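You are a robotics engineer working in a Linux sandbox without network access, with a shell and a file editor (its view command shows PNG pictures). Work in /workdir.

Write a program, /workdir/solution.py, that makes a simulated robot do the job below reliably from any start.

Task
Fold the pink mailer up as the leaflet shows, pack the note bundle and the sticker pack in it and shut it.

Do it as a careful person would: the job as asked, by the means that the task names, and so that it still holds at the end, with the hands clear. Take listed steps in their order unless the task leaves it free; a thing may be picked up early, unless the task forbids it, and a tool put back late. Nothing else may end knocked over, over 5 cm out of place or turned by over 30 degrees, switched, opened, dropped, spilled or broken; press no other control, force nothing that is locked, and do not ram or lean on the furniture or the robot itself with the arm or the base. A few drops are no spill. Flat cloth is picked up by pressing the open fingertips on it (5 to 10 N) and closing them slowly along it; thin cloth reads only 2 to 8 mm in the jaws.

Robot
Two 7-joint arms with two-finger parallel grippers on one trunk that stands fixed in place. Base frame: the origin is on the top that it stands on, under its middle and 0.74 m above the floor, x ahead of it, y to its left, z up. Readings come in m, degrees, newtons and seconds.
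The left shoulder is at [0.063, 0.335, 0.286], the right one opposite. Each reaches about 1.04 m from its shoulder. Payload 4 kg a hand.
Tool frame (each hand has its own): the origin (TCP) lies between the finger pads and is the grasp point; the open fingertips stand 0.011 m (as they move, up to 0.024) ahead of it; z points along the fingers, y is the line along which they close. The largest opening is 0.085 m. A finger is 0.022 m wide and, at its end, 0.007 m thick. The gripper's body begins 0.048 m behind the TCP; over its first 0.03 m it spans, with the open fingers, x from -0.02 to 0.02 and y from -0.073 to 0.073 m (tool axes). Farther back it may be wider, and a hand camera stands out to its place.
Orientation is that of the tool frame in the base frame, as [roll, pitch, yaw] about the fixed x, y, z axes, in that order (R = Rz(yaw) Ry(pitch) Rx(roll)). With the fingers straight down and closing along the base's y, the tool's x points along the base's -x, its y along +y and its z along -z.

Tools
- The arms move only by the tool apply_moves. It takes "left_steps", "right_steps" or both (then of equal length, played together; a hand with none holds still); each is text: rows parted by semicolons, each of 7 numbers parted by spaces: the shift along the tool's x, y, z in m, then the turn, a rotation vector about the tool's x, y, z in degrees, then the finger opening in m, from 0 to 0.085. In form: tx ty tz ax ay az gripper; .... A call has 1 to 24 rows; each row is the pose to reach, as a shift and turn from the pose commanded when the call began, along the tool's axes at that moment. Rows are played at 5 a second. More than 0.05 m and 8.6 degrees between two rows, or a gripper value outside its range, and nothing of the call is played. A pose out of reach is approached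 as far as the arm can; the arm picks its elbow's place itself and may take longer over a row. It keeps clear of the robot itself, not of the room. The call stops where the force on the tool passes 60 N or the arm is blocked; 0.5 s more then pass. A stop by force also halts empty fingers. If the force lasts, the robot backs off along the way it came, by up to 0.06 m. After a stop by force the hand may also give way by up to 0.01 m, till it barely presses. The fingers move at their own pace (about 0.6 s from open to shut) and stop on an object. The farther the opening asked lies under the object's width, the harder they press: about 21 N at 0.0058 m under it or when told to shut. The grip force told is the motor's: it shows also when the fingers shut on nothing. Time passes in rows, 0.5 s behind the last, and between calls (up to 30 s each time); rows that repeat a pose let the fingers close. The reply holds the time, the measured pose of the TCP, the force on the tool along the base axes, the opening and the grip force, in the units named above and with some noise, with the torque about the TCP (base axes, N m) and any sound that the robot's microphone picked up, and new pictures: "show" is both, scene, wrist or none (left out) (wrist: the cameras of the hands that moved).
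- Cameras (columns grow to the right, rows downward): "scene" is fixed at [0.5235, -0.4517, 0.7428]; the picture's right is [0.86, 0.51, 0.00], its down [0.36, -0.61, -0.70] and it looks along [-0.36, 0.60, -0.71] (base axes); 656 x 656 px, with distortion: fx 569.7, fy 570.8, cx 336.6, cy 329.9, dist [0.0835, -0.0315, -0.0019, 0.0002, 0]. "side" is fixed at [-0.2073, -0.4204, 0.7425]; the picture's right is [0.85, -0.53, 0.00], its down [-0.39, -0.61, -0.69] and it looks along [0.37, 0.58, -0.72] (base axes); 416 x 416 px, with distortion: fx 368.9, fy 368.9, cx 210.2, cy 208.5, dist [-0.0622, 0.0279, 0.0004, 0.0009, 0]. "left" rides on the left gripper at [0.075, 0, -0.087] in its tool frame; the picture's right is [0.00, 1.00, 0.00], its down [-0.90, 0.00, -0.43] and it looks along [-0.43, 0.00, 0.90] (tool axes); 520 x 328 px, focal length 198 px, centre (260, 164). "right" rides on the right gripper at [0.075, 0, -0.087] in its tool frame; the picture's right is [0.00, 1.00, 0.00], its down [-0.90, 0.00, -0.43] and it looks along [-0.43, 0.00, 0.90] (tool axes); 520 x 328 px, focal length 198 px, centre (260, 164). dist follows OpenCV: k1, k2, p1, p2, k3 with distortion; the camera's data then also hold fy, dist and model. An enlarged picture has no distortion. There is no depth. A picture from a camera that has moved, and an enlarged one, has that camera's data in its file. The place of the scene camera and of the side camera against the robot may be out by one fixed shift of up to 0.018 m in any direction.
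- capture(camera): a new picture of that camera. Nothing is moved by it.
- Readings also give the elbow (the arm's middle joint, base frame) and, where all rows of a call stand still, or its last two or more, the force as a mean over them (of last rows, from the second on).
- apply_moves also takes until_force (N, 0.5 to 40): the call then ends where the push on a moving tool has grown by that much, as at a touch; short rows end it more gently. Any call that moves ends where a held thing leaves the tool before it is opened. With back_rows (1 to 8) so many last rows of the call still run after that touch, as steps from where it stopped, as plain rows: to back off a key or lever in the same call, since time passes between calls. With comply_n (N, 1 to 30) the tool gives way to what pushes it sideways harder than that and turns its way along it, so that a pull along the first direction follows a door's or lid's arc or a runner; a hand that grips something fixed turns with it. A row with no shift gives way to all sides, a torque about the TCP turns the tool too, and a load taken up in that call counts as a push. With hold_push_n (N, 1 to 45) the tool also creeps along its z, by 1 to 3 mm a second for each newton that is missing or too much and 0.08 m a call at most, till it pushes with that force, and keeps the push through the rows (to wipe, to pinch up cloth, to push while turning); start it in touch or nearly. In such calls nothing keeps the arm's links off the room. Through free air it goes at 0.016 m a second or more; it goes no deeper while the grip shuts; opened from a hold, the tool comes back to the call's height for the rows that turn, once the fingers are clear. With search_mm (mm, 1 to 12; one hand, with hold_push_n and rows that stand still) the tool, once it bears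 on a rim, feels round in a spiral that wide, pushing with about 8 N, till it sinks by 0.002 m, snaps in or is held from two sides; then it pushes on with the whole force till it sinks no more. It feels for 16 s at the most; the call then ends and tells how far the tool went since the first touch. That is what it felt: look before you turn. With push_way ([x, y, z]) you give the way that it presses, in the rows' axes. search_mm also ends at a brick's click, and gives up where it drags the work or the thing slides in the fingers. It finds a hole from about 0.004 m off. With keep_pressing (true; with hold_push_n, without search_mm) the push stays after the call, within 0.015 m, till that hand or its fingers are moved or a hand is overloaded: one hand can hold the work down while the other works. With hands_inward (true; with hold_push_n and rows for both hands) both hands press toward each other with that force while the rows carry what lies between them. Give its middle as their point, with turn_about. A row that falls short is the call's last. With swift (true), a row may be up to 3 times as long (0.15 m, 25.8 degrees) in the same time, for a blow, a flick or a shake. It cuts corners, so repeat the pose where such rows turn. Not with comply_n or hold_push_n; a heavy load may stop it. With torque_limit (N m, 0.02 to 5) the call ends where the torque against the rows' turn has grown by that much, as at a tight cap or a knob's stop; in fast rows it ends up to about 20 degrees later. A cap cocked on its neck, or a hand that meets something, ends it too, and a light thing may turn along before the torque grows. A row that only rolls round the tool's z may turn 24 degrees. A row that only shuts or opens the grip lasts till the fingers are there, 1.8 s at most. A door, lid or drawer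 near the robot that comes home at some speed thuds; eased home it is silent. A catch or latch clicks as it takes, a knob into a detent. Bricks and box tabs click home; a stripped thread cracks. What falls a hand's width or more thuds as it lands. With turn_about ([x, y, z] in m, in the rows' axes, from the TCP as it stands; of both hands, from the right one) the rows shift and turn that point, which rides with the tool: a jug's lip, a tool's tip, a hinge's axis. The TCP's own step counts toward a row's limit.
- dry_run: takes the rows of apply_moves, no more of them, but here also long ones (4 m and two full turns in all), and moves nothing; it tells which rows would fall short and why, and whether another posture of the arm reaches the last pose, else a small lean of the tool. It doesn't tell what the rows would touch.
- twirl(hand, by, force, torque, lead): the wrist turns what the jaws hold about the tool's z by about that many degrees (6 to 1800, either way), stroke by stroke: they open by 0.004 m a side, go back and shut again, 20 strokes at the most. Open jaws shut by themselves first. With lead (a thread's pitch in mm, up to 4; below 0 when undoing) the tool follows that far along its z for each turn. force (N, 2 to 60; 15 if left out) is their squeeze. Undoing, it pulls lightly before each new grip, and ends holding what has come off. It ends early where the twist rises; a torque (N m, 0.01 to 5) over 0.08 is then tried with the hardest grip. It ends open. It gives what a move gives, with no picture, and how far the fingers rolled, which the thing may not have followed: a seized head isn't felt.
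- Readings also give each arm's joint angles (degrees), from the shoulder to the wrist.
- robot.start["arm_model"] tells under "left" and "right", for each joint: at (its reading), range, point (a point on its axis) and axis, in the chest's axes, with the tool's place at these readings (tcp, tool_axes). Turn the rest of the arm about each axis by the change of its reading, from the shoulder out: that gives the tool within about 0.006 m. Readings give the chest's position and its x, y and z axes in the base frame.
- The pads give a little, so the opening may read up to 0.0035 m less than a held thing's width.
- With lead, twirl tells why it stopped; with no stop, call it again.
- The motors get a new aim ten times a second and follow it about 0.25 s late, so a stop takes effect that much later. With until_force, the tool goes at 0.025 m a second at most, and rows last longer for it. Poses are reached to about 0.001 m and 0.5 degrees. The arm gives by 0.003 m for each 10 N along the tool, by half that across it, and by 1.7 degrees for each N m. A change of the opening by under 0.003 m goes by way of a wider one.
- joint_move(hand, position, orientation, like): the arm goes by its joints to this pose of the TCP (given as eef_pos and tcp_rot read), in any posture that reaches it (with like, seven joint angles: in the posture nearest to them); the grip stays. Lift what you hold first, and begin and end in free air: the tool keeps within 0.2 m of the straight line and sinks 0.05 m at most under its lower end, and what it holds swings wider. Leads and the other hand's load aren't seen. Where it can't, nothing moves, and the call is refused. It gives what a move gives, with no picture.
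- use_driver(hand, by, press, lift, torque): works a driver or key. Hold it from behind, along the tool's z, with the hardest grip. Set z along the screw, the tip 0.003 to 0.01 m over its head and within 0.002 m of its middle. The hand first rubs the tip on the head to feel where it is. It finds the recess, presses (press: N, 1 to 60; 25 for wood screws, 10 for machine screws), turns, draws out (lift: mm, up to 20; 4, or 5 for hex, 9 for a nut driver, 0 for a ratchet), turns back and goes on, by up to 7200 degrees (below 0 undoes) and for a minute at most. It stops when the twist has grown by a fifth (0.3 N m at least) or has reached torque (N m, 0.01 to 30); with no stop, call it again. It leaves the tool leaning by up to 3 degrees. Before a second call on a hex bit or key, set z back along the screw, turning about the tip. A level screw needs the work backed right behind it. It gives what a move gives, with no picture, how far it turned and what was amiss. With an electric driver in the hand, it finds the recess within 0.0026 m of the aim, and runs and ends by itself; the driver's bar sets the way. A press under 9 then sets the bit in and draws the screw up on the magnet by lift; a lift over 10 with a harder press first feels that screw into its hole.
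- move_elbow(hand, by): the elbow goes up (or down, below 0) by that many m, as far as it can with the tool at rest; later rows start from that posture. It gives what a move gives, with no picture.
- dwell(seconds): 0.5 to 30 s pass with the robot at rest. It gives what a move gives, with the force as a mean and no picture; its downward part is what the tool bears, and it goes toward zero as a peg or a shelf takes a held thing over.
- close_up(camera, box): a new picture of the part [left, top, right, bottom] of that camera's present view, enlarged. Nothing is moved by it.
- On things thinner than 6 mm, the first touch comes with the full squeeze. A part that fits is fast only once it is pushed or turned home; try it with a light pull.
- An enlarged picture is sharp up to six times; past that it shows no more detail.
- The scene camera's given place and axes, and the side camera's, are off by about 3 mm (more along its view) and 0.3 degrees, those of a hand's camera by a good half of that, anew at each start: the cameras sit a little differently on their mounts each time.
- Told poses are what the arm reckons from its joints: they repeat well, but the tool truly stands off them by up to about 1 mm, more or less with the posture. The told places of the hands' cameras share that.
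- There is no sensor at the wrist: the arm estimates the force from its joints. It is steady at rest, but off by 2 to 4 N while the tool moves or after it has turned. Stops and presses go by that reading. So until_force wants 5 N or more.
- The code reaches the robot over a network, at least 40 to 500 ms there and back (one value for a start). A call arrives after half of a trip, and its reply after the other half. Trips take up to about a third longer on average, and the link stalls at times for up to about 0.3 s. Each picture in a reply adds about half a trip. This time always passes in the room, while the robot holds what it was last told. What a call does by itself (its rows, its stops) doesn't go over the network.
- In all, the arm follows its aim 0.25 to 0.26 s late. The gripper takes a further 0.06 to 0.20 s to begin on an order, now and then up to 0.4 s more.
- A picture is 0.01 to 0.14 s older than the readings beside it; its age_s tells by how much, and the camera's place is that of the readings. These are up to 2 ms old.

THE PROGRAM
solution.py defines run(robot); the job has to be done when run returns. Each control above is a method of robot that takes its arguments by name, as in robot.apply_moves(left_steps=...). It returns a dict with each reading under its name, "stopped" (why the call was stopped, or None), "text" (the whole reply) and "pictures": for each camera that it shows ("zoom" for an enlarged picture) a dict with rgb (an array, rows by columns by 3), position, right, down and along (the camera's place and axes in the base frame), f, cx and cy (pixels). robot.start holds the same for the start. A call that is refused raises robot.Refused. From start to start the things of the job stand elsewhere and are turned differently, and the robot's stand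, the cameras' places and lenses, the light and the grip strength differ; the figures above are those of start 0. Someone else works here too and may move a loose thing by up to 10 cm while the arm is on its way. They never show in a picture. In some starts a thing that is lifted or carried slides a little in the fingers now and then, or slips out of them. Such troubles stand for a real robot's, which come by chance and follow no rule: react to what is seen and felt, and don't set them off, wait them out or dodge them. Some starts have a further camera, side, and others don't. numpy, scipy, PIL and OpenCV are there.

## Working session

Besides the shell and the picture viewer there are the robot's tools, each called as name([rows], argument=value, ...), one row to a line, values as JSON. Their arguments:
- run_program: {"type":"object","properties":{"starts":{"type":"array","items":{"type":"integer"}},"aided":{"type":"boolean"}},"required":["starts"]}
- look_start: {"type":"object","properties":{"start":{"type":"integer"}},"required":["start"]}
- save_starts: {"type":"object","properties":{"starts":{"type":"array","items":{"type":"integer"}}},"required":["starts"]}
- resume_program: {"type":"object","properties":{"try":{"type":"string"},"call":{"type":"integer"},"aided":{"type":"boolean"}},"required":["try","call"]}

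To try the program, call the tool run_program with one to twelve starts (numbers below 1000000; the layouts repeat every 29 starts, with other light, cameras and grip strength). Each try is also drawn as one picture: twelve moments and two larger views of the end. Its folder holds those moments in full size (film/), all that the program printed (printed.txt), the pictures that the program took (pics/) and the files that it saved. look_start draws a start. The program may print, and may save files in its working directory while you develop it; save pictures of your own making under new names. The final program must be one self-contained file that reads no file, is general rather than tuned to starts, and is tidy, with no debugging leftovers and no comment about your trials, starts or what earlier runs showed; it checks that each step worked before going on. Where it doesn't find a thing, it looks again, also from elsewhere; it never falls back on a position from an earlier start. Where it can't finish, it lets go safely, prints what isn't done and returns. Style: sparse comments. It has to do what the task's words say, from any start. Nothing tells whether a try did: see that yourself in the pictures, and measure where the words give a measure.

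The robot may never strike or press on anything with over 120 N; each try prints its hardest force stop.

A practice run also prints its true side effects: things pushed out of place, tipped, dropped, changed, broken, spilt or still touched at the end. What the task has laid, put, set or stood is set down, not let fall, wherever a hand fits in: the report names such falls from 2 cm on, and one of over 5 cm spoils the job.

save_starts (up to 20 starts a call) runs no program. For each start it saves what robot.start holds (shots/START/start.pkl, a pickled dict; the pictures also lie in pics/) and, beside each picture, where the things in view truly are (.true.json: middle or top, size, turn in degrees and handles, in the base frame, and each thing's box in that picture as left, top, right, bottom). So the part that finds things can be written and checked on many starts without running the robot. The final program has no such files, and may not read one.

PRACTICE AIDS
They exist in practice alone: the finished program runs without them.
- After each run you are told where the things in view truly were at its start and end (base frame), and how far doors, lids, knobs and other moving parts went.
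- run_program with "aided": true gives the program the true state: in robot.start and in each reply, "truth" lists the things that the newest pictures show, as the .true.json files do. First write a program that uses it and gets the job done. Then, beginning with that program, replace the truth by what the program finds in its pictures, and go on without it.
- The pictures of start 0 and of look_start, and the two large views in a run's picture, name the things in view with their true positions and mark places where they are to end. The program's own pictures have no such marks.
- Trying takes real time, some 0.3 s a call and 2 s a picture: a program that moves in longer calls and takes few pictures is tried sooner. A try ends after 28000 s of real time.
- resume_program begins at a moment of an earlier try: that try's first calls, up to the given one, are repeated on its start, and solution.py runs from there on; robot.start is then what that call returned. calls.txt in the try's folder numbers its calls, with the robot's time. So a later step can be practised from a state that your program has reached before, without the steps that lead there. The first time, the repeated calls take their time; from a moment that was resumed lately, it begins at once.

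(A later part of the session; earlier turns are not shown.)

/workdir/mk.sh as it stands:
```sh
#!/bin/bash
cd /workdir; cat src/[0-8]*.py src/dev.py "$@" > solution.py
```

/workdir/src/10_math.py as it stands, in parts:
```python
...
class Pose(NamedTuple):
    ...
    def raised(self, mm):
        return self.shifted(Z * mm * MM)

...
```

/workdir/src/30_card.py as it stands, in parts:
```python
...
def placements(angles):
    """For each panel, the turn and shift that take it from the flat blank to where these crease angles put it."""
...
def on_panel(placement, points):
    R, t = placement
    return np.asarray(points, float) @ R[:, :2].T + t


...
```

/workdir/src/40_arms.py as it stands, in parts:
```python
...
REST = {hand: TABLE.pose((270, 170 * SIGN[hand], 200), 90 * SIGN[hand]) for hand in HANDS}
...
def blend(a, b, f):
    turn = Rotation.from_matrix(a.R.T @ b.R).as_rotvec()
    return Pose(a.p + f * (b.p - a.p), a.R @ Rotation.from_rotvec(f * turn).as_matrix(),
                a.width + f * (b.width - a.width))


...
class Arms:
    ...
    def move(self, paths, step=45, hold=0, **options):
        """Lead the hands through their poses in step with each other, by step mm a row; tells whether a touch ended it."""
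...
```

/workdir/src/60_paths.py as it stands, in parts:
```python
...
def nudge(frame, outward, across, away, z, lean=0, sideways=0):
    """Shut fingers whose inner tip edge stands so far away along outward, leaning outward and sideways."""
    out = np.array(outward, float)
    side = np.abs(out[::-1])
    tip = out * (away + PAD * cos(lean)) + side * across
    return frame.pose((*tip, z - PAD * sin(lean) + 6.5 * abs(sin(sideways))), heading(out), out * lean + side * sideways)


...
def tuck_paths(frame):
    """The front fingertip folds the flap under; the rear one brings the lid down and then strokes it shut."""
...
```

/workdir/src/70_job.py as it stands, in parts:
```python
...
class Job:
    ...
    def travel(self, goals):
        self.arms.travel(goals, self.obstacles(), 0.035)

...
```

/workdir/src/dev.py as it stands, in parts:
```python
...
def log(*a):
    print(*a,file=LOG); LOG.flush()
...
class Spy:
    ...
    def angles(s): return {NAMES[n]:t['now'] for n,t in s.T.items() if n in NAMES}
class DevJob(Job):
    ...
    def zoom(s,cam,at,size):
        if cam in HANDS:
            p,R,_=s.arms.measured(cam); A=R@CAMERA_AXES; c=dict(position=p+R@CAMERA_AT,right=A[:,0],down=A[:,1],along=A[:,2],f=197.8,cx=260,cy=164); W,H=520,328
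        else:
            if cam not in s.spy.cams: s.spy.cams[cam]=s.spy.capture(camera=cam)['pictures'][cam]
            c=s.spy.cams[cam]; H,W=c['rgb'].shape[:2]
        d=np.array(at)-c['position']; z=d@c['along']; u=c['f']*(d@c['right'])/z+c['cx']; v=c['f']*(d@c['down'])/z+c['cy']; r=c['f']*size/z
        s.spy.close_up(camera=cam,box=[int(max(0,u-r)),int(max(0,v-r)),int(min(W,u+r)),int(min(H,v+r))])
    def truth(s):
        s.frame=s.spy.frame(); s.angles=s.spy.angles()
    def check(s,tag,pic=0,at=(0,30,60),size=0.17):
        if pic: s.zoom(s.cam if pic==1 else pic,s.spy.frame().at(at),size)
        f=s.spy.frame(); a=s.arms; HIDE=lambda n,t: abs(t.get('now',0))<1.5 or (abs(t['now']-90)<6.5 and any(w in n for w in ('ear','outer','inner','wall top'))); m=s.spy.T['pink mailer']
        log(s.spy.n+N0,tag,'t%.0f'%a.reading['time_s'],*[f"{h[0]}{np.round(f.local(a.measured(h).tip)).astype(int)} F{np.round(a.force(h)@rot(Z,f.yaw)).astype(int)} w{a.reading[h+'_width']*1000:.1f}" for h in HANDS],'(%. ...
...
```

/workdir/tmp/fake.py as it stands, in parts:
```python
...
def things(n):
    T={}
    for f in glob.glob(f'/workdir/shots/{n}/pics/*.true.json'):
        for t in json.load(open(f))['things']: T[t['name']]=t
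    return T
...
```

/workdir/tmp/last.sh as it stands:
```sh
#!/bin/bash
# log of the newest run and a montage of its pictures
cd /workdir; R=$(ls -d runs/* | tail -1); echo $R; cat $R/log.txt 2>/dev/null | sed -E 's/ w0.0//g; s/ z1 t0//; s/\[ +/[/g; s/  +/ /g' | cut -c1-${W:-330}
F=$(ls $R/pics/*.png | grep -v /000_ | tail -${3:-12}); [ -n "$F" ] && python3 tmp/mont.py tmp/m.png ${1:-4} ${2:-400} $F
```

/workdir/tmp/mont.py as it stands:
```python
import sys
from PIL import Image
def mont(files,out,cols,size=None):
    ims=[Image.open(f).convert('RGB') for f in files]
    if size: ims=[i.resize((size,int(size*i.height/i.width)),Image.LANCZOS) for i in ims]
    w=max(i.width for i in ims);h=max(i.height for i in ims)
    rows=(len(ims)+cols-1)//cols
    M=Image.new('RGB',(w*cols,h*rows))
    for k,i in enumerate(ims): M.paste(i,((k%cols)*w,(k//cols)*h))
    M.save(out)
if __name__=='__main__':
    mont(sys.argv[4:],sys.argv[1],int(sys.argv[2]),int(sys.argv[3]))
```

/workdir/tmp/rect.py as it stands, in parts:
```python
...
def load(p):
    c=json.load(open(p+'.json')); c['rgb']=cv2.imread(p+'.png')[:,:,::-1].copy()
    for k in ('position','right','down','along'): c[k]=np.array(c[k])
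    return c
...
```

View /workdir/tmp/m.png

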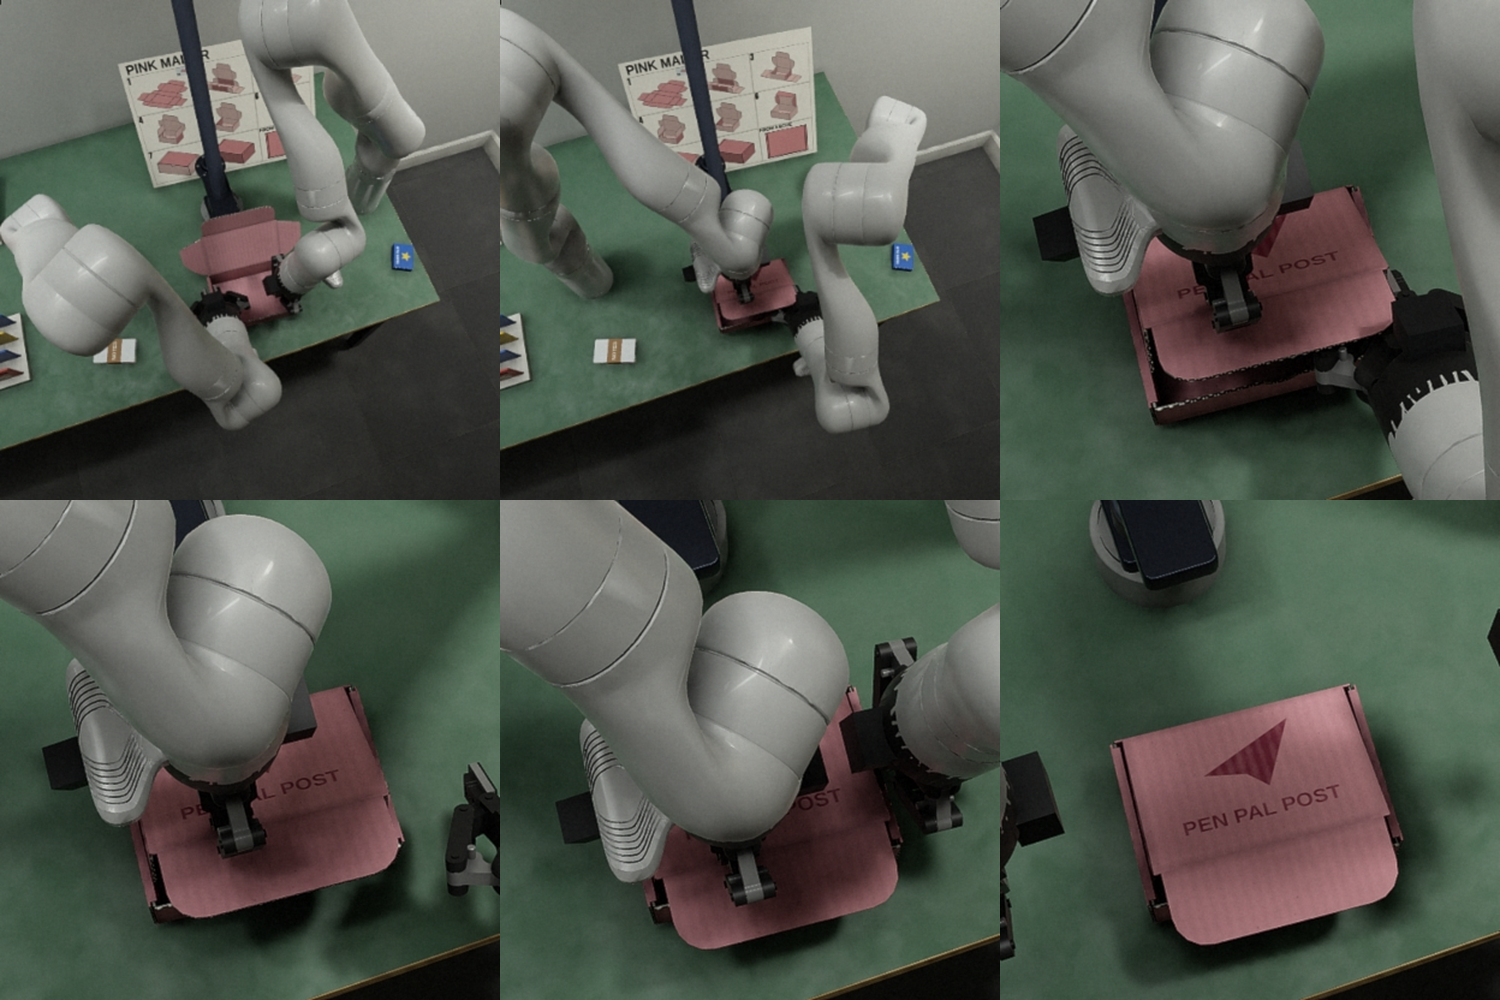

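```bash
cd /workdir && cat >> src/60_paths.py <<'EOF'

def flap_crease_paths(frame, edge_z):
    """A push on the flap's free edge buckles the lid at the flap's crease."""
    def finger(away, z):
        return nudge(frame, (0, -1), -10, away, z, 0, -14)

    z = max(edge_z - 15, 61)
    return finger(115, z + 10), [finger(106, z), finger(90, z), finger(49, 61)], [finger(75, 62), finger(105, 75)]
EOF
cat > exp/a5.py <<'EOF'
N0=126
def main(j):
    j.cam='scene'; j.spy.capture(camera='scene'); j.spy.capture(camera='side'); j.truth()
    arms=j.arms; f=j.frame
    lower, fold, tuck, shut = tuck_paths(f)
    arms.move({'right': shut[:2]}, step=8, hold=15); j.check('shut')
    arms.move({'right': shut[1].raised(60)}, step=8, hold=5); j.check('up'); j.truth()
    e=on_panel(placements(j.angles)['flap'],(0,272.5)); log(e)
    ready,push,leave=flap_crease_paths(f,e[2])
    j.travel({'right':ready}); j.check('ready')
    for p in [push[0],push[1]]+[blend(push[1],push[2],k/4) for k in (1,2,3,4)]:
        arms.move({'right':p},step=5); j.check('push'); log('     E',on_panel(placements(j.spy.angles())['flap'],(0,272.5)).round())
    arms.move({'right':push[-1]},hold=15); j.check('held',1)
    for p in leave:
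        arms.move({'right':p},step=5); j.check('leave')
    arms.move({'right':leave[-1]},hold=15); j.check('free',1)
EOF
./mk.sh exp/a5.py
```

```text
(no output)
```

resume_program(try="035_start24", call=126, aided=true)

```text
start 24: the program ran to its end; ended at 331 s after 19 calls; force stops 0; side effects: wj mailer right side is still touched; wj mailer right roll is still touched; picture: runs/036_start24/film.png
truly, at the start (base frame, m): pink mailer middle [0.201, -0.034, 0.001], turned 87.0 degrees; note bundle middle [0.236, -0.314, 0.009], turned 73.0 degrees; pink mailer inside top [0.197, -0.034, 0.002], turned 87.0 degrees; sticker pack middle [0.2, 0.343, 0.009], turned -81.0 degrees; pink mailer right front ear middle [0.289, 0.07, 0.001], turned to -0.0 degrees (shut 90.0, open 0.0); pink mailer front wall middle [0.285, -0.038, 0.001], turned to 0.0 degrees (shut 90.0, open 0.0); pink mailer right inner wall middle [0.21, 0.141, 0.001], turned to 0.0 degrees (shut 90.0, open 0.0); pink mailer right wall top middle [0.208, 0.111, 0.001], turned to 0.0 degrees (shut 90.0, open 0.0); pink mailer right outer wall middle [0.207, 0.08, 0.001], turned to -0.0 degrees (shut 90.0, open 0.0); pink mailer left front ear middle [0.279, -0.146, 0.001], turned to -0.0 degrees (shut 90.0, open 0.0); pink mailer left inner wall middle [0.193, -0.21, 0.001], turned to 0.0 degrees (shut 90.0, open 0.0); pink mailer left wall top middle [0.194, -0.179, 0.001], turned to 0.0 degrees (shut 90.0, open 0.0); pink mailer left outer wall middle [0.196, -0.149, 0.001], turned to -0.0 degrees (shut 90.0, open 0.0); pink mailer right back ear middle [0.124, 0.078, 0.001], turned to 0.0 degrees (shut 90.0, open 0.0); pink mailer back wall middle [0.117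, -0.03, 0.001], turned to -0.0 degrees (shut 90.0, open 0.0)
truly, at the end (base frame, m): pink mailer middle [0.222, 0.0, 0.001], turned 86.0 degrees; note bundle middle [0.236, -0.314, 0.009], turned 73.0 degrees; sticker pack middle [0.236, 0.359, 0.009], turned -26.0 degrees; pink mailer right lid wing middle [0.227, 0.078, 0.069], turned to 88.6 degrees (shut 90.0, open 0.0); pink mailer right wall top middle [0.228, 0.083, 0.058], turned to 89.5 degrees (shut 90.0, open 0.0); pink mailer right outer wall middle [0.229, 0.086, 0.03], turned to 90.3 degrees (shut 90.0, open 0.0); pink mailer right inner wall middle [0.228, 0.081, 0.03], turned to 90.1 degrees (shut 90.0, open 0.0); pink mailer right back ear middle [0.195, 0.086, 0.03], turned to 89.9 degrees (shut 90.0, open 0.0); pink mailer tuck flap middle [0.277, -0.004, 0.102], turned to 58.8 degrees (shut 90.0, open 0.0); pink mailer front wall middle [0.279, -0.004, 0.029], turned to 86.9 degrees (shut 90.0, open 0.0); pink mailer lid middle [0.208, 0.001, 0.086], turned to 64.2 degrees (shut 90.0, open 0.0); pink mailer back wall middle [0.164, 0.005, 0.03], turned to 84.9 degrees (shut 90.0, open 0.0); pink mailer left lid wing middle [0.215, -0.078, 0.069], turned to 88.0 degrees (shut 90.0, open 0.0); pink mailer left wall top middle [0.216, -0.083, 0.058], turned to 94.7 degrees (shut 90.0, open 0.0); pink mailer left inner wall middle [0.216, -0.081, 0.03], turned to 84.6 degrees (shut 90.0, open 0.0); pink mailer left outer wall middle [0.215, -0.086, 0.03], turned to 89.5 degrees (shut 90.0, open 0.0)
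truly, parts that move: pink mailer right front ear turns from 90 (shut) to 0 (open) degrees: -0 at the start, -0 to -0 on the way, -0 at the end; pink mailer front wall turns from 90 (shut) to 0 (open) degrees: 0 at the start, 0 to 87 on the way, 86.9 at the end; pink mailer right inner wall turns from 90 (shut) to 0 (open) degrees: 0 at the start, 0 to 90.2 on the way, 90.1 at the end; pink mailer right wall top turns from 90 (shut) to 0 (open) degrees: 0 at the start, 0 to 89.5 on the way, 89.5 at the end; pink mailer right outer wall turns from 90 (shut) to 0 (open) degrees: -0 at the start, -0 to 90.4 on the way, 90.3 at the end; pink mailer left front ear turns from 90 (shut) to 0 (open) degrees: -0 at the start, -0 to 89.5 on the way, 89.5 at the end; pink mailer left inner wall turns from 90 (shut) to 0 (open) degrees: 0 at the start, 0 to 84.6 on the way, 84.6 at the end; pink mailer left wall top turns from 90 (shut) to 0 (open) degrees: 0 at the start, 0 to 95.3 on the way, 94.7 at the end
```

```bash
cd /workdir; W=250 tmp/last.sh 2 600 2
```

```text
runs/036_start24
130 shut t303 l[91 5 58] F[-1 1 18] r[-25 -59 56] F[-2 1 4] w56.4 (223 0 86.4) front=87 w-=88 lid=90 w+=89 flap=20
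131 up t307 l[91 5 58] F[-1 1 18] r[-25 -60 114] F[-1 0 0] w56.0 (223 0 86.1) back=88 front=87 w-=88 lid=86 w+=89 flap=20
[0. -99.529 56.8619]
 J [80 34 55 131 -52 52 -72] [21 30 -25 119 6 23 -51]
132 ready t310 l[91 5 58] F[0 1 18] r[-10 -125 72] F[-1 1 1] (223 0 86.1) back=88 front=87 w-=88 lid=84 w+=89 flap=20
133 push t311 l[91 5 58] F[0 1 18] r[-11 -116 63] F[0 2 2] (223 0 86.3) back=88 front=87 w-=88 lid=84 w+=89 flap=20
 E [0. -99. 64.]
134 push t313 l[91 5 58] F[0 1 19] r[-10 -103 64] F[0 -3 1] (223 0 86.1) back=87 front=87 w-=88 lid=77 w+=89 flap=44
 E [0. -90. 65.]
135 push t314 l[91 5 58] F[0 1 19] r[-10 -93 63] F[1 -3 2] (222 0 86.0) back=85 front=87 w-=88 lid=74 w+=89 flap=61
 E [0. -80. 65.]
136 push t315 l[91 5 58] F[0 0 19] r[-10 -82 63] F[0 -1 0] (222 0 86.0) back=85 front=87 w-=88 lid=69 w+=89 flap=77
 E [0. -69. 66.]
137 push t317 l[91 5 58] F[1 1 19] r[-10 -71 63] F[0 -1 0] (222 0 85.9) front=87 w-=88 lid=66 w+=89 flap=91
 E [0. -59. 66.]
138 push t318 l[91 5 58] F[1 0 19] r[-10 -61 62] F[-1 -2 0] (222 0 85.9) front=87 w-=88 lid=64 w+=89 flap=103
 E [0. -49. 65.]
141 held t322 l[91 5 58] F[0 0 19] r[-10 -61 62] F[-1 -2 1] (222 0 85.6) front=87 w-=88 lid=64 w+=89 flap=103
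142 leave t325 l[91 5 58] F[1 0 18] r[-10 -86 63] F[0 0 1] (222 0 86.0) back=85 front=87 w-=88 lid=65 w+=89 flap=67
143 leave t327 l[91 5 58] F[0 0 19] r[-9 -117 77] F[2 1 1] (222 0 85.6) back=85 front=87 w-=88 lid=64 w+=89 flap=59
145 free t331 l[91 5 58] F[1 0 19] r[-9 -117 77] F[1 1 1] (222 0 85.6) back=85 front=87 w-=88 lid=64 w+=89 flap=59
```

```bash
cd /workdir && cat > exp/a6.py <<'EOF'
N0=145
def main(j):
    j.cam='scene'; j.spy.capture(camera='scene'); j.spy.capture(camera='side'); j.truth()
    arms=j.arms; f=j.frame
    lower, fold, tuck, shut = tuck_paths(f)
    fold=fold[5:]
    j.travel({'right':fold[0].raised(25)}); j.check('ready')
    E=lambda: log('     E',on_panel(placements(j.spy.angles())['flap'],[(0,222.4),(0,272.5)])[:,1:].round().tolist())
    for p in fold+tuck+shut:
        arms.move({'right':p},step=5); j.check('tuck'); E()
        if p is fold[-1]: j.check('pic',1)
    arms.move({'right': shut[-1]}, hold=20)
    arms.move({'right': shut[-1].raised(50)}, step=8); j.check('up')
    arms.move({'left': arms.aim['left'].raised(30)}); j.truth()
    j.travel(dict(REST)); j.check('rest')
    j.spy.dwell(seconds=10); j.check('end',1)
    j.spy.dwell(seconds=20); j.check('end')
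EOF
./mk.sh exp/a6.py
```

```text
(no output)
```

resume_program(try="036_start24", call=145, aided=true)

```text
start 24: the program ran to its end; ended at 390 s after 21 calls; force stops 0; side effects: none; picture: runs/037_start24/film.png
truly, at the start (base frame, m): pink mailer middle [0.201, -0.034, 0.001], turned 87.0 degrees; note bundle middle [0.236, -0.314, 0.009], turned 73.0 degrees; pink mailer inside top [0.197, -0.034, 0.002], turned 87.0 degrees; sticker pack middle [0.2, 0.343, 0.009], turned -81.0 degrees; pink mailer right front ear middle [0.289, 0.07, 0.001], turned to -0.0 degrees (shut 90.0, open 0.0); pink mailer front wall middle [0.285, -0.038, 0.001], turned to 0.0 degrees (shut 90.0, open 0.0); pink mailer right inner wall middle [0.21, 0.141, 0.001], turned to 0.0 degrees (shut 90.0, open 0.0); pink mailer right wall top middle [0.208, 0.111, 0.001], turned to 0.0 degrees (shut 90.0, open 0.0); pink mailer right outer wall middle [0.207, 0.08, 0.001], turned to -0.0 degrees (shut 90.0, open 0.0); pink mailer left front ear middle [0.279, -0.146, 0.001], turned to -0.0 degrees (shut 90.0, open 0.0); pink mailer left inner wall middle [0.193, -0.21, 0.001], turned to 0.0 degrees (shut 90.0, open 0.0); pink mailer left wall top middle [0.194, -0.179, 0.001], turned to 0.0 degrees (shut 90.0, open 0.0); pink mailer left outer wall middle [0.196, -0.149, 0.001], turned to -0.0 degrees (shut 90.0, open 0.0); pink mailer right back ear middle [0.124, 0.078, 0.001], turned to 0.0 degrees (shut 90.0, open 0.0); pink mailer back wall middle [0.117, -0.03, 0.001], turned to -0.0 degrees (shut 90.0, open 0.0)
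truly, at the end (base frame, m): note bundle middle [0.236, -0.314, 0.009], turned 73.0 degrees; sticker pack middle [0.236, 0.359, 0.009], turned -26.0 degrees; pink mailer right wall top middle [0.229, 0.084, 0.058], turned to 89.8 degrees (shut 90.0, open 0.0); pink mailer left wall top middle [0.215, -0.083, 0.058], turned to 94.5 degrees (shut 90.0, open 0.0); pink mailer right lid wing middle [0.224, 0.078, 0.035], turned to 88.2 degrees (shut 90.0, open 0.0); pink mailer right outer wall middle [0.229, 0.086, 0.03], turned to 89.5 degrees (shut 90.0, open 0.0); pink mailer left lid wing middle [0.212, -0.078, 0.035], turned to 88.1 degrees (shut 90.0, open 0.0); pink mailer left outer wall middle [0.215, -0.086, 0.03], turned to 89.5 degrees (shut 90.0, open 0.0); pink mailer right back ear middle [0.195, 0.086, 0.03], turned to 89.5 degrees (shut 90.0, open 0.0); pink mailer left inner wall middle [0.216, -0.081, 0.03], turned to 85.5 degrees (shut 90.0, open 0.0); pink mailer left back ear middle [0.182, -0.081, 0.03], turned to 89.5 degrees (shut 90.0, open 0.0); pink mailer lid middle [0.217, 0.001, 0.057], turned to 95.4 degrees (shut 90.0, open 0.0); pink mailer tuck flap middle [0.274, -0.004, 0.03], turned to 83.5 degrees (shut 90.0, open 0.0); pink mailer front wall middle [0.279, -0.004, 0.029], turned to 86.9 degrees (shut 90.0, open 0.0); pink mailer back wall middle [0.164, 0.005, 0.03], turned to 85.7 degrees (shut 90.0, open 0.0); slotted wall middle [0.222, -0.545, 0.044], turned 90.0 degrees
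truly, parts that move: pink mailer right front ear turns from 90 (shut) to 0 (open) degrees: -0 at the start, -0 to -0 on the way, -0 at the end; pink mailer front wall turns from 90 (shut) to 0 (open) degrees: 0 at the start, 0 to 87 on the way, 86.9 at the end; pink mailer right inner wall turns from 90 (shut) to 0 (open) degrees: 0 at the start, 0 to 0 on the way, 0 at the end; pink mailer right wall top turns from 90 (shut) to 0 (open) degrees: 0 at the start, 0 to 89.8 on the way, 89.8 at the end; pink mailer right outer wall turns from 90 (shut) to 0 (open) degrees: -0 at the start, -0 to 90.4 on the way, 89.5 at the end; pink mailer left front ear turns from 90 (shut) to 0 (open) degrees: -0 at the start, -0 to -0 on the way, -0 at the end; pink mailer left inner wall turns from 90 (shut) to 0 (open) degrees: 0 at the start, 0 to 85.5 on the way, 85.5 at the end; pink mailer left wall top turns from 90 (shut) to 0 (open) degrees: 0 at the start, 0 to 95.2 on the way, 94.5 at the end
```

```bash
cd /workdir; W=250 tmp/last.sh 2 600 2
```

```text
runs/037_start24
 J [80 34 55 131 -52 52 -72] [41 24 -11 111 -5 51 -142]
148 ready t336 l[91 5 58] F[0 0 18] r[-26 -38 131] F[-1 -1 0] w70.8 (222 0 85.5) back=85 front=87 w-=88 lid=64 w+=89 flap=59
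149 tuck t338 l[91 5 58] F[0 0 19] r[-25 -39 106] F[-2 0 0] w70.8 (222 0 85.5) back=85 front=87 w-=88 lid=64 w+=89 flap=59
 E [[-33.0, 114.0], [-77.0, 91.0]]
150 tuck t339 l[91 5 58] F[-1 0 18] r[-24 -32 97] F[-1 -1 1] w64.8 (222 0 85.5) back=85 front=87 w-=88 lid=64 w+=89 flap=68
 E [[-33.0, 114.0], [-73.0, 84.0]]
151 tuck t340 l[91 5 58] F[-1 0 18] r[-24 -26 91] F[-1 -4 1] w56.0 (222 0 85.5) back=85 front=87 w-=88 lid=64 w+=89 flap=86
 E [[-32.0, 115.0], [-61.0, 74.0]]
152 tuck t341 l[91 5 58] F[-1 0 19] r[-25 -19 91] F[-4 -5 0] w50.0 (222 0 85.5) back=85 front=87 w-=88 lid=62 w+=89 flap=100
 E [[-31.0, 117.0], [-50.0, 71.0]]
154 pic t341 l[91 5 58] F[-1 0 19] r[-25 -19 91] F[-4 -5 0] w50.0 (222 0 85.5) back=85 front=87 w-=88 lid=62 w+=89 flap=101
155 tuck t343 l[90 5 58] F[-1 0 19] r[-24 -22 82] F[-3 -4 2] w50.4 (222 0 85.3) back=85 front=87 w-=88 lid=68 w+=89 flap=97
 E [[-37.0, 107.0], [-53.0, 59.0]]
156 tuck t344 l[90 5 58] F[-1 0 18] r[-24 -24 74] F[0 0 3] w50.0 (222 0 85.3) back=85 front=87 w-=88 lid=77 w+=89 flap=94
 E [[-43.0, 92.0], [-56.0, 43.0]]
157 tuck t346 l[90 5 58] F[0 0 18] r[-25 -45 64] F[-1 1 1] w56.4 (222 0 85.3) back=86 front=87 w-=89 lid=86 w+=89 flap=90
 E [[-48.0, 73.0], [-55.0, 23.0]]
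158 tuck t348 l[91 5 58] F[0 1 18] r[-24 -61 55] F[-1 0 1] w56.4 (222 -0 85.5) back=86 front=87 w-=89 lid=93 w+=88 flap=86
 E [[-49.0, 60.0], [-54.0, 10.0]]
159 tuck t349 l[91 5 58] F[0 0 18] r[-24 -63 51] F[-2 -1 2] w56.4 (222 0 85.5) back=86 front=87 w-=88 lid=95 w+=88 flap=84
 E [[-49.0, 55.0], [-54.0, 6.0]]
161 up t356 l[91 5 58] F[0 0 18] r[-24 -63 101] F[-1 -1 0] w56.4 (222 0 85.5) back=86 front=87 w-=88 lid=95 w+=88 flap=84
 J [127 11 102 125 -12 57 -108] [29 0 -7 123 0 56 -127]
163 rest t358 l[172 -34 194] F[-1 0 0] r[-166 -62 199] F[0 1 -1] (222 0 85.3) back=86 front=87 w-=88 lid=95 w+=88 flap=84
165 end t358 l[172 -34 194] F[-1 0 0] r[-166 -62 199] F[0 1 -1] (222 0 85.3) back=86 front=87 w-=88 lid=95 w+=88 flap=84
166 end t358 l[172 -34 194] F[-1 0 0] r[-166 -62 199] F[0 1 -1] (222 0 85.3) back=86 front=87 w-=88 lid=95 w+=88 flap=84
```

View /workdir/tmp/m.png

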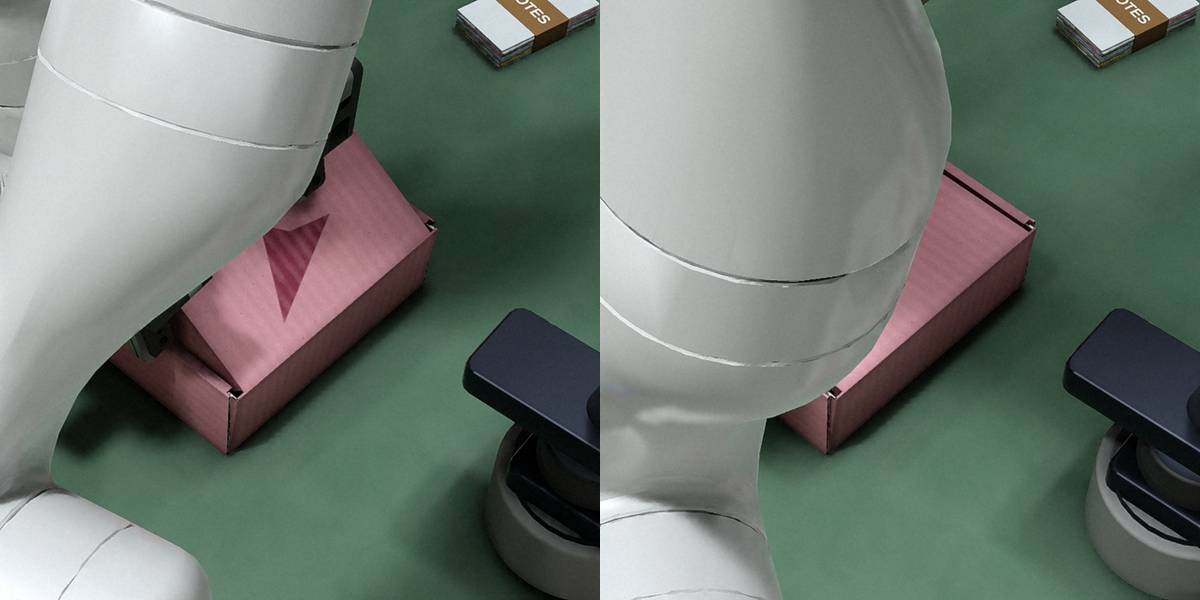

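```bash
cd /workdir
nproc; python3 -c "
from PIL import Image
import glob,json
for f in sorted(glob.glob('runs/03[3-7]*/pics/*zoom.png'))[-4:]+sorted(glob.glob('runs/00*/pics/*zoom.png'))[:6]: print(f,Image.open(f).size)
print(open(f.replace('png','json')).read())
"; ls runs/*/pics/*left.png | grep -v 000_ | tail -20; ls shots/24 shots/24/pics; cat tmp/fake.py; cat tmp/t2.py
```

```text
2
runs/036_start24/pics/184_zoom.png (656, 656)
runs/037_start24/pics/187_zoom.png (656, 656)
runs/037_start24/pics/196_zoom.png (656, 656)
runs/037_start24/pics/208_zoom.png (656, 656)
runs/003_start8/pics/004_zoom.png (520, 328)
runs/003_start8/pics/005_zoom.png (520, 328)
runs/003_start8/pics/006_zoom.png (520, 328)
runs/003_start8/pics/007_zoom.png (520, 328)
runs/003_start8/pics/008_zoom.png (520, 328)
runs/003_start8/pics/009_zoom.png (520, 328)
{"position": [0.2584, 0.08, 0.2494], "right": [0.0025, -1.0, -0.0016], "down": [-0.4072, 0.0004, -0.9133], "along": [0.9133, 0.0029, -0.4072], "f": 540.8, "cx": 41.3, "cy": 147.6, "age_s": 0.035}
runs/003_start8/pics/003_left.png
runs/003_start8/pics/014_left.png
runs/020_start24/pics/105_left.png
runs/020_start24/pics/111_left.png
runs/020_start24/pics/116_left.png
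runs/020_start24/pics/122_left.png
runs/020_start24/pics/127_left.png
shots/24:
pics
start.pkl

shots/24/pics:
000_left.json
000_left.png
000_left.true.json
000_right.json
000_right.png
000_right.true.json
000_scene.json
000_scene.png
000_scene.true.json
000_side.json
000_side.png
000_side.true.json
# kinematic stand-in for the robot, to check planning code offline
import glob,os,sys,pickle,json,time
os.chdir('/workdir/tmp')
for f in sorted(glob.glob('/workdir/src/[0-8]*.py')): exec(compile(open(f).read(),f,'exec'))
def things(n):
    T={}
    for f in glob.glob(f'/workdir/shots/{n}/pics/*.true.json'):
        for t in json.load(open(f))['things']: T[t['name']]=t
    return T
class Fake:
    class Refused(Exception): pass
    def __init__(s,n):
        s.start=pickle.load(open(f'/workdir/shots/{n}/start.pkl','rb')); s.t=0; s.pose=Arms(s).aim; s.reset()
    def reset(s): s.m=dict(margin=99,j7=0,fix=1,hands=1,sprawl=0,low=1)
    def apply_moves(s,**kw):
        rows={}
        for h in HANDS:
            if h+'_steps' in kw:
                p,R,_=s.pose[h]; A=np.array([[float(v) for v in r.split()] for r in kw[h+'_steps'].split(';')]); assert len(A)<=24
                rows[h]=[Pose(p+R@a[:3],R@Rotation.from_rotvec(a[3:6],degrees=True).as_matrix(),a[6]) for a in A]
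        for i in range(len(A)):
            for h in rows:
                assert rows_between(s.pose[h],rows[h][i],0.048)<1.04
                s.pose[h]=q=rows[h][i]; _,r,m=posture(h,q); M=s.m
                M['margin']=min(M['margin'],m); M['fix']=min(M['fix'],gap(hand_balls(q),FIXTURES)); M['sprawl']=max(M['sprawl'],sprawl([q]))
                if s.t>8: M['j7']=max(M['j7'],abs(r))
            s.m['hands']=min(s.m['hands'],gap(arm_balls('left',s.pose['left']),arm_balls('right',s.pose['right'])))
        s.t+=len(A)*0.2+0.7
        r=dict(stopped=None,text='',time_s=s.t)
        for h in HANDS:
            q=s.pose[h]; r.update({h+'_eef_pos':q.p,h+'_tcp_rot':Rotation.from_matrix(q.R).as_euler('xyz',degrees=True),h+'_width':q.width,h+'_wrist_force':[0,0,0],h+'_joint angles':[0]*6+[posture(h,q)[1]]})
        return r
    def report(s,tag):
        M=s.m; o='%s t%.0f m%.0f j%.0f f%.0f h%.0f s%.0f |'%(tag,s.t,M['margin'],M['j7'],M['fix']*1e3,M['hands']*1e3,M['sprawl']*1e3); s.reset(); return o
exec(open('/workdir/tmp/fake.py').read())
Job.check=lambda *a,**k:None
for n in range(29):
    if n in (3,8,11,13,16): continue
    r=Fake(n); j=Job(r); t=things(n)['pink mailer']; j.frame=Frame(*t['centre'][:2],t['yaw']); o=[]; t0=time.time()
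    try:
        j.raise_front_wall(); j.angles['front']=80; o.append(r.report('fw'))
        j.carry_blank(BACK_SPOT); j.frame=BACK_SPOT; o.append(r.report('c1'))
        if n<2:
            j.raise_back_wall(); j.angles.update(back=82,lid=-25); o.append(r.report('bw'))
            j.carry_blank(WORK_SPOT,0.03); j.frame=WORK_SPOT; o.append(r.report('c2'))
    except Trouble as e: o.append(str(e))
    print(n,*o,'%.1fs'%(time.time()-t0))
```

```bash
cd /workdir && ls runs/003_start8/pics/*.png; python3 tmp/mont.py tmp/m.png 3 520 runs/003_start8/pics/00[3-9]_*.png runs/003_start8/pics/01[0-3]_*.png
```

```text
runs/003_start8/pics/000_left.png
runs/003_start8/pics/000_right.png
runs/003_start8/pics/000_scene.png
runs/003_start8/pics/000_side.png
runs/003_start8/pics/003_left.png
runs/003_start8/pics/004_zoom.png
runs/003_start8/pics/005_zoom.png
runs/003_start8/pics/006_zoom.png
runs/003_start8/pics/007_zoom.png
runs/003_start8/pics/008_zoom.png
runs/003_start8/pics/009_zoom.png
runs/003_start8/pics/010_zoom.png
runs/003_start8/pics/011_zoom.png
runs/003_start8/pics/014_left.png
runs/003_start8/pics/015_zoom.png
runs/003_start8/pics/016_zoom.png
runs/003_start8/pics/017_zoom.png
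runs/003_start8/pics/018_zoom.png
runs/003_start8/pics/019_zoom.png
```

View /workdir/tmp/m.png

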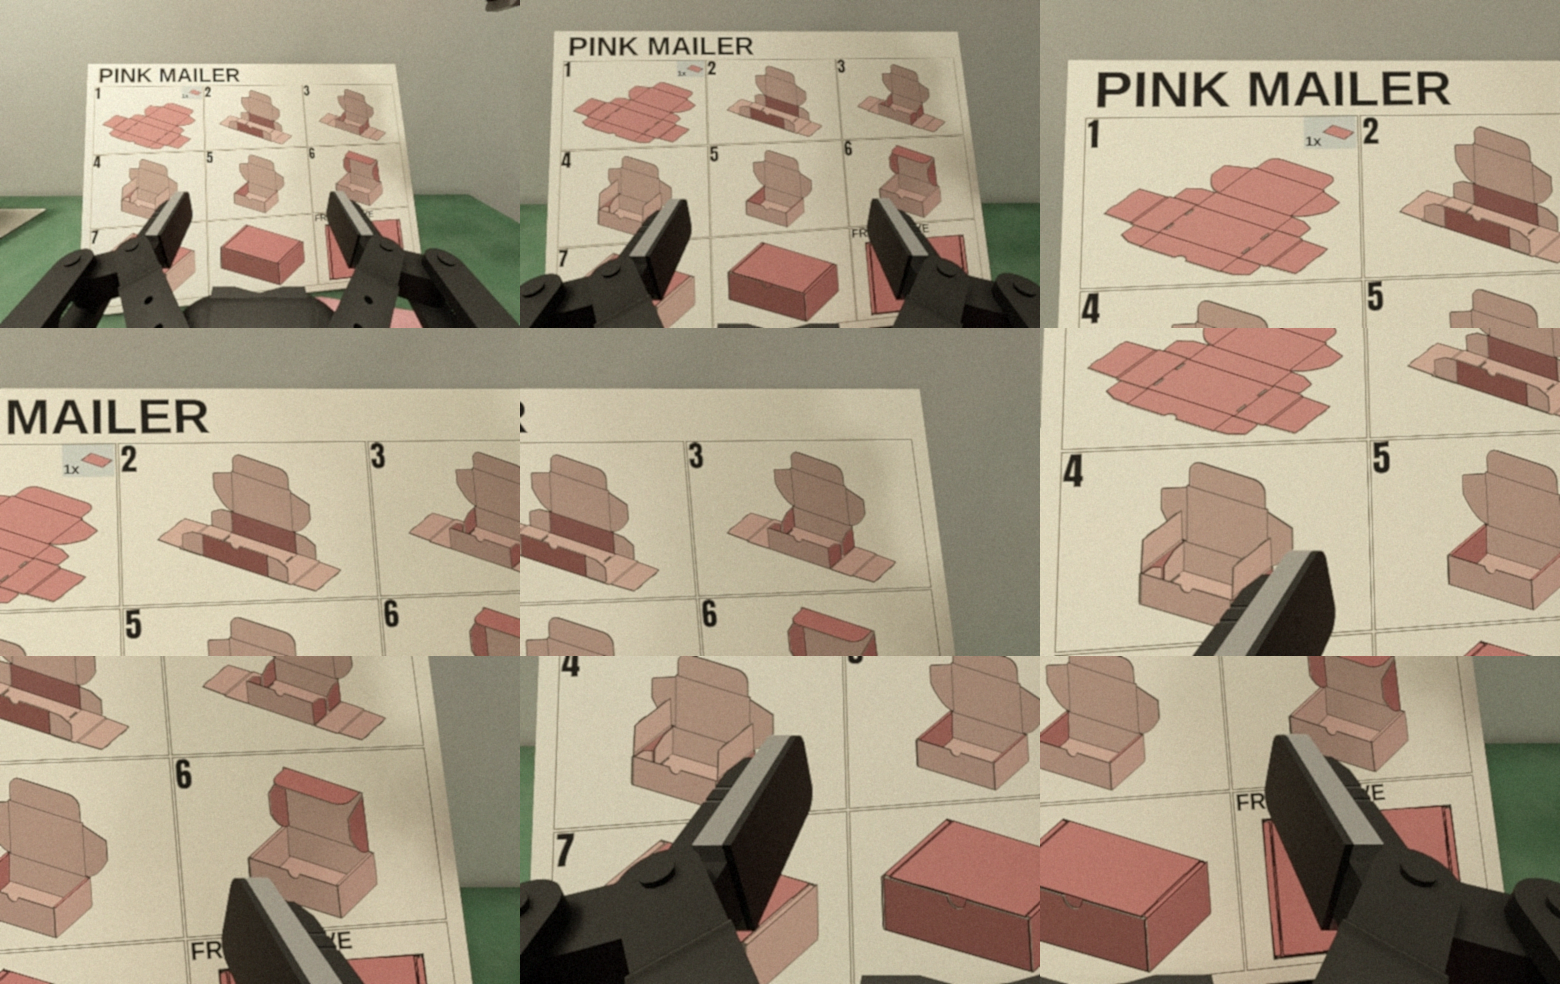

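```bash
cd /workdir && cat > tmp/t4.py <<'EOF'
exec(open('/workdir/tmp/fake.py').read())
for n in range(29):
    T=things(n); st=pickle.load(open(f'/workdir/shots/{n}/start.pkl','rb'))
    print(n,*[ '%s %s %s %s|'%(k[:4],T[k]['centre'][:2],T[k]['yaw'],np.round(np.array(T[k]['size'])*1000).astype(int)) for k in ('pink mailer','note bundle','sticker pack') if k in T], np.round(st['left_eef_pos'],2),np.round(st['right_eef_pos'],2),[c[:2] for c in st['pictures']])
print({k:(v if k!='rgb' else v.shape) for k,v in st['pictures']['scene'].items()})
print({k:(v if k!='rgb' else v.shape) for k,v in st['pictures']['left'].items()})
print(set(k for n in range(29) for k in things(n) if 'pink' not in k))
EOF
python3 tmp/t4.py; python3 tmp/mont.py tmp/m.png 6 330 $(for n in $(seq 0 28); do echo shots/$n/pics/000_scene.png; done)
```

```text
0 pink [0.162, 0.111] 115.0 [171 112   2]| note [0.01, -0.187] 61.0 [86 49 17]| stic [0.242, 0.372] 120.0 [60 44 17]| [0.43 0.46 0.27] [0.37 0.07 0.25] ['sc', 'ri', 'le', 'si']
1 pink [0.19, -0.013] 107.0 [171 112   2]| note [0.194, -0.315] -5.0 [86 49 17]| stic [0.049, 0.224] 14.0 [60 44 17]| [0.45 0.1  0.26] [ 0.55 -0.38  0.27] ['sc', 'ri', 'le', 'si']
2 pink [0.175, 0.03] 71.0 [171 112   2]| note [0.158, -0.209] -137.0 [86 49 17]| stic [0.196, 0.334] -152.0 [60 44 17]| [0.48 0.35 0.28] [ 0.46 -0.04  0.25] ['sc', 'ri', 'le', 'si']
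3 pink [0.133, -0.026] -81.0 [171 112   2]| note [0.23, 0.253] -2.0 [86 49 17]| stic [0.27, -0.215] 0.0 [60 44 17]| [0.41 0.2  0.31] [ 0.47 -0.28  0.3 ] ['sc', 'ri', 'le', 'si']
4 pink [0.247, 0.014] 117.0 [171 112   2]| note [0.316, -0.253] 122.0 [86 49 17]| stic [0.282, 0.353] 136.0 [60 44 17]| [0.45 0.3  0.26] [ 0.44 -0.13  0.27] ['sc', 'ri', 'le', 'si']
5 pink [0.177, 0.057] 119.0 [171 112   2]| note [0.065, -0.195] -158.0 [86 49 17]| stic [0.259, 0.275] -1.0 [60 44 17]| [0.41 0.36 0.29] [ 0.53 -0.09  0.25] ['sc', 'ri', 'le', 'si']
6 pink [0.279, 0.023] 69.0 [171 112   2]| note [0.199, -0.245] 1.0 [86 49 17]| stic [0.155, 0.344] 3.0 [60 44 17]| [0.48 0.25 0.28] [ 0.44 -0.13  0.27] ['sc', 'ri', 'le', 'si']
7 pink [0.195, 0.089] 108.0 [171 112   2]| note [0.201, -0.236] -35.0 [86 49 17]| stic [0.168, 0.388] -16.0 [60 44 17]| [0.43 0.46 0.31] [ 0.38 -0.01  0.31] ['sc', 'ri', 'le', 'si']
8 pink [0.133, -0.003] -99.0 [171 112   2]| note [0.285, 0.257] -114.0 [86 49 17]| stic [0.201, -0.226] 29.0 [60 44 17]| [0.41 0.21 0.34] [ 0.44 -0.15  0.31] ['sc', 'ri', 'le', 'si']
9 pink [0.158, 0.135] 51.0 [171 112   2]| note [0.036, -0.139] -117.0 [86 49 17]| stic [0.167, 0.364] -114.0 [60 44 17]| [0.47 0.55 0.29] [0.45 0.08 0.29] ['sc', 'ri', 'le', 'si']
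10 pink [0.265, -0.001] 84.0 [171 112   2]| note [0.295, -0.275] -23.0 [86 49 17]| stic [0.179, 0.212] 109.0 [60 44 17]| [0.45 0.12 0.27] [ 0.48 -0.25  0.31] ['sc', 'ri', 'le', 'si']
11 pink [0.132, -0.033] -88.0 [171 112   2]| note [0.121, 0.209] 95.0 [86 49 17]| stic [0.21, -0.363] -60.0 [60 44 17]| [ 0.54 -0.    0.33] [ 0.54 -0.44  0.29] ['sc', 'ri', 'le', 'si']
12 pink [0.189, -0.017] 66.0 [171 112   2]| note [0.193, -0.307] -119.0 [86 49 17]| stic [0.177, 0.257] 144.0 [60 44 17]| [0.45 0.11 0.3 ] [ 0.49 -0.24  0.25] ['sc', 'ri', 'le', 'si']
13 pink [0.131, -0.135] -101.0 [171 112   2]| note [0.171, 0.278] -125.0 [86 49 17]| stic [0.217, -0.363] 57.0 [60 44 17]| [ 0.45 -0.08  0.29] [ 0.42 -0.46  0.3 ] ['sc', 'ri', 'le', 'si']
14 pink [0.192, 0.043] 91.0 [171 112   2]| note [0.097, -0.192] -105.0 [86 49 17]| stic [0.293, 0.305] 49.0 [60 44 17]| [0.48 0.39 0.31] [ 0.45 -0.08  0.34] ['sc', 'ri', 'le', 'si']
15 pink [0.167, 0.068] 69.0 [171 112   2]| note [0.256, -0.279] -100.0 [86 49 17]| stic [0.22, 0.334] 118.0 [60 44 17]| [0.43 0.33 0.26] [ 0.45 -0.09  0.32] ['sc', 'ri', 'le', 'si']
16 pink [0.128, -0.114] -101.0 [171 112   2]| note [0.21, 0.207] 96.0 [86 49 17]| stic [0.234, -0.424] -81.0 [60 44 17]| [ 0.54 -0.03  0.33] [ 0.41 -0.44  0.33] ['sc', 'ri', 'le', 'si']
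17 pink [0.167, -0.08] 61.0 [171 112   2]| note [0.167, -0.296] 45.0 [86 49 17]| stic [0.191, 0.268] -175.0 [60 44 17]| [0.38 0.01 0.25] [ 0.52 -0.39  0.27] ['sc', 'ri', 'le', 'si']
18 pink [0.212, 0.079] 67.0 [171 112   2]| note [0.144, -0.218] 69.0 [86 49 17]| stic [0.24, 0.339] -8.0 [60 44 17]| [0.41 0.41 0.34] [0.38 0.02 0.25] ['sc', 'ri', 'le', 'si']
19 pink [0.212, 0.073] 63.0 [171 112   2]| note [0.154, -0.248] 94.0 [86 49 17]| stic [0.26, 0.398] -141.0 [60 44 17]| [0.42 0.43 0.29] [ 0.37 -0.05  0.3 ] ['sc', 'ri', 'le', 'si']
20 pink [0.236, 0.04] 100.0 [171 112   2]| note [0.156, -0.256] -118.0 [86 49 17]| stic [0.234, 0.376] 87.0 [60 44 17]| [0.4  0.23 0.29] [ 0.37 -0.05  0.32] ['sc', 'ri', 'le', 'si']
21 pink [0.177, 0.118] 117.0 [171 112   2]| note [0.201, -0.292] -21.0 [86 49 17]| stic [0.249, 0.361] 49.0 [60 44 17]| [0.52 0.47 0.24] [0.37 0.03 0.24] ['sc', 'ri', 'le', 'si']
22 pink [0.207, -0.016] 104.0 [171 112   2]| note [0.267, -0.304] 13.0 [86 49 17]| stic [0.04, 0.203] -133.0 [60 44 17]| [0.44 0.12 0.31] [ 0.45 -0.3   0.33] ['sc', 'ri', 'le', 'si']
23 pink [0.226, 0.066] 70.0 [171 112   2]| note [0.104, -0.181] -40.0 [86 49 17]| stic [0.318, 0.37] -1.0 [60 44 17]| [0.45 0.43 0.28] [0.38 0.   0.27] ['sc', 'ri', 'le', 'si']
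24 pink [0.201, -0.034] 87.0 [171 112   2]| note [0.236, -0.314] 73.0 [86 49 17]| stic [0.2, 0.343] -81.0 [60 44 17]| [0.44 0.12 0.25] [ 0.48 -0.25  0.26] ['sc', 'ri', 'le', 'si']
25 pink [0.162, -0.074] 96.0 [171 112   2]| note [0.161, -0.319] 68.0 [86 49 17]| stic [0.233, 0.264] -48.0 [60 44 17]| [0.46 0.04 0.26] [ 0.52 -0.48  0.27] ['sc', 'ri', 'le', 'si']
26 pink [0.156, 0.136] 120.0 [171 112   2]| note [0.157, -0.185] -4.0 [86 49 17]| stic [0.156, 0.417] 87.0 [60 44 17]| [0.06 0.8  0.28] [0.38 0.01 0.27] ['sc', 'ri', 'le', 'si']
27 pink [0.166, 0.001] 59.0 [171 112   2]| note [0.216, -0.353] -99.0 [86 49 17]| stic [0.144, 0.259] -35.0 [60 44 17]| [0.43 0.15 0.29] [ 0.48 -0.26  0.24] ['sc', 'ri', 'le', 'si']
28 pink [0.212, -0.016] 84.0 [171 112   2]| note [0.27, -0.386] -47.0 [86 49 17]| stic [0.202, 0.329] -153.0 [60 44 17]| [0.43 0.16 0.32] [ 0.46 -0.29  0.23] ['sc', 'ri', 'le', 'si']
{'position': array([0.506 , 0.5212, 0.8284]), 'right': array([-0.9027,  0.4302,  0.    ]), 'down': array([ 0.3402,  0.7138, -0.6122]), 'along': array([-0.2634, -0.5526, -0.7907]), 'f': 601.6, 'cx': 336.6, 'cy': 329.9, 'fy': 602.7, 'dist': array([ 0.0835, -0.0315, -0.0019,  0.0002,  0.    ]), 'model': 'radial', 'age_s': 0.117, 'rgb': (656, 656, 3)}
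{'position': array([0.3555, 0.1628, 0.4085]), 'right': array([ 5.e-04,  1.e+00, -4.e-04]), 'down': array([ 9.021e-01, -3.000e-04,  4.317e-01]), 'along': array([ 4.317e-01, -6.000e-04, -9.021e-01]), 'f': 197.8, 'cx': 260.0, 'cy': 164.0, 'age_s': 0.102, 'rgb': (328, 520, 3)}
{'slotted wall', 'note bundle', 'sticker pack', 'plywood wall', 'leaflet'}
```

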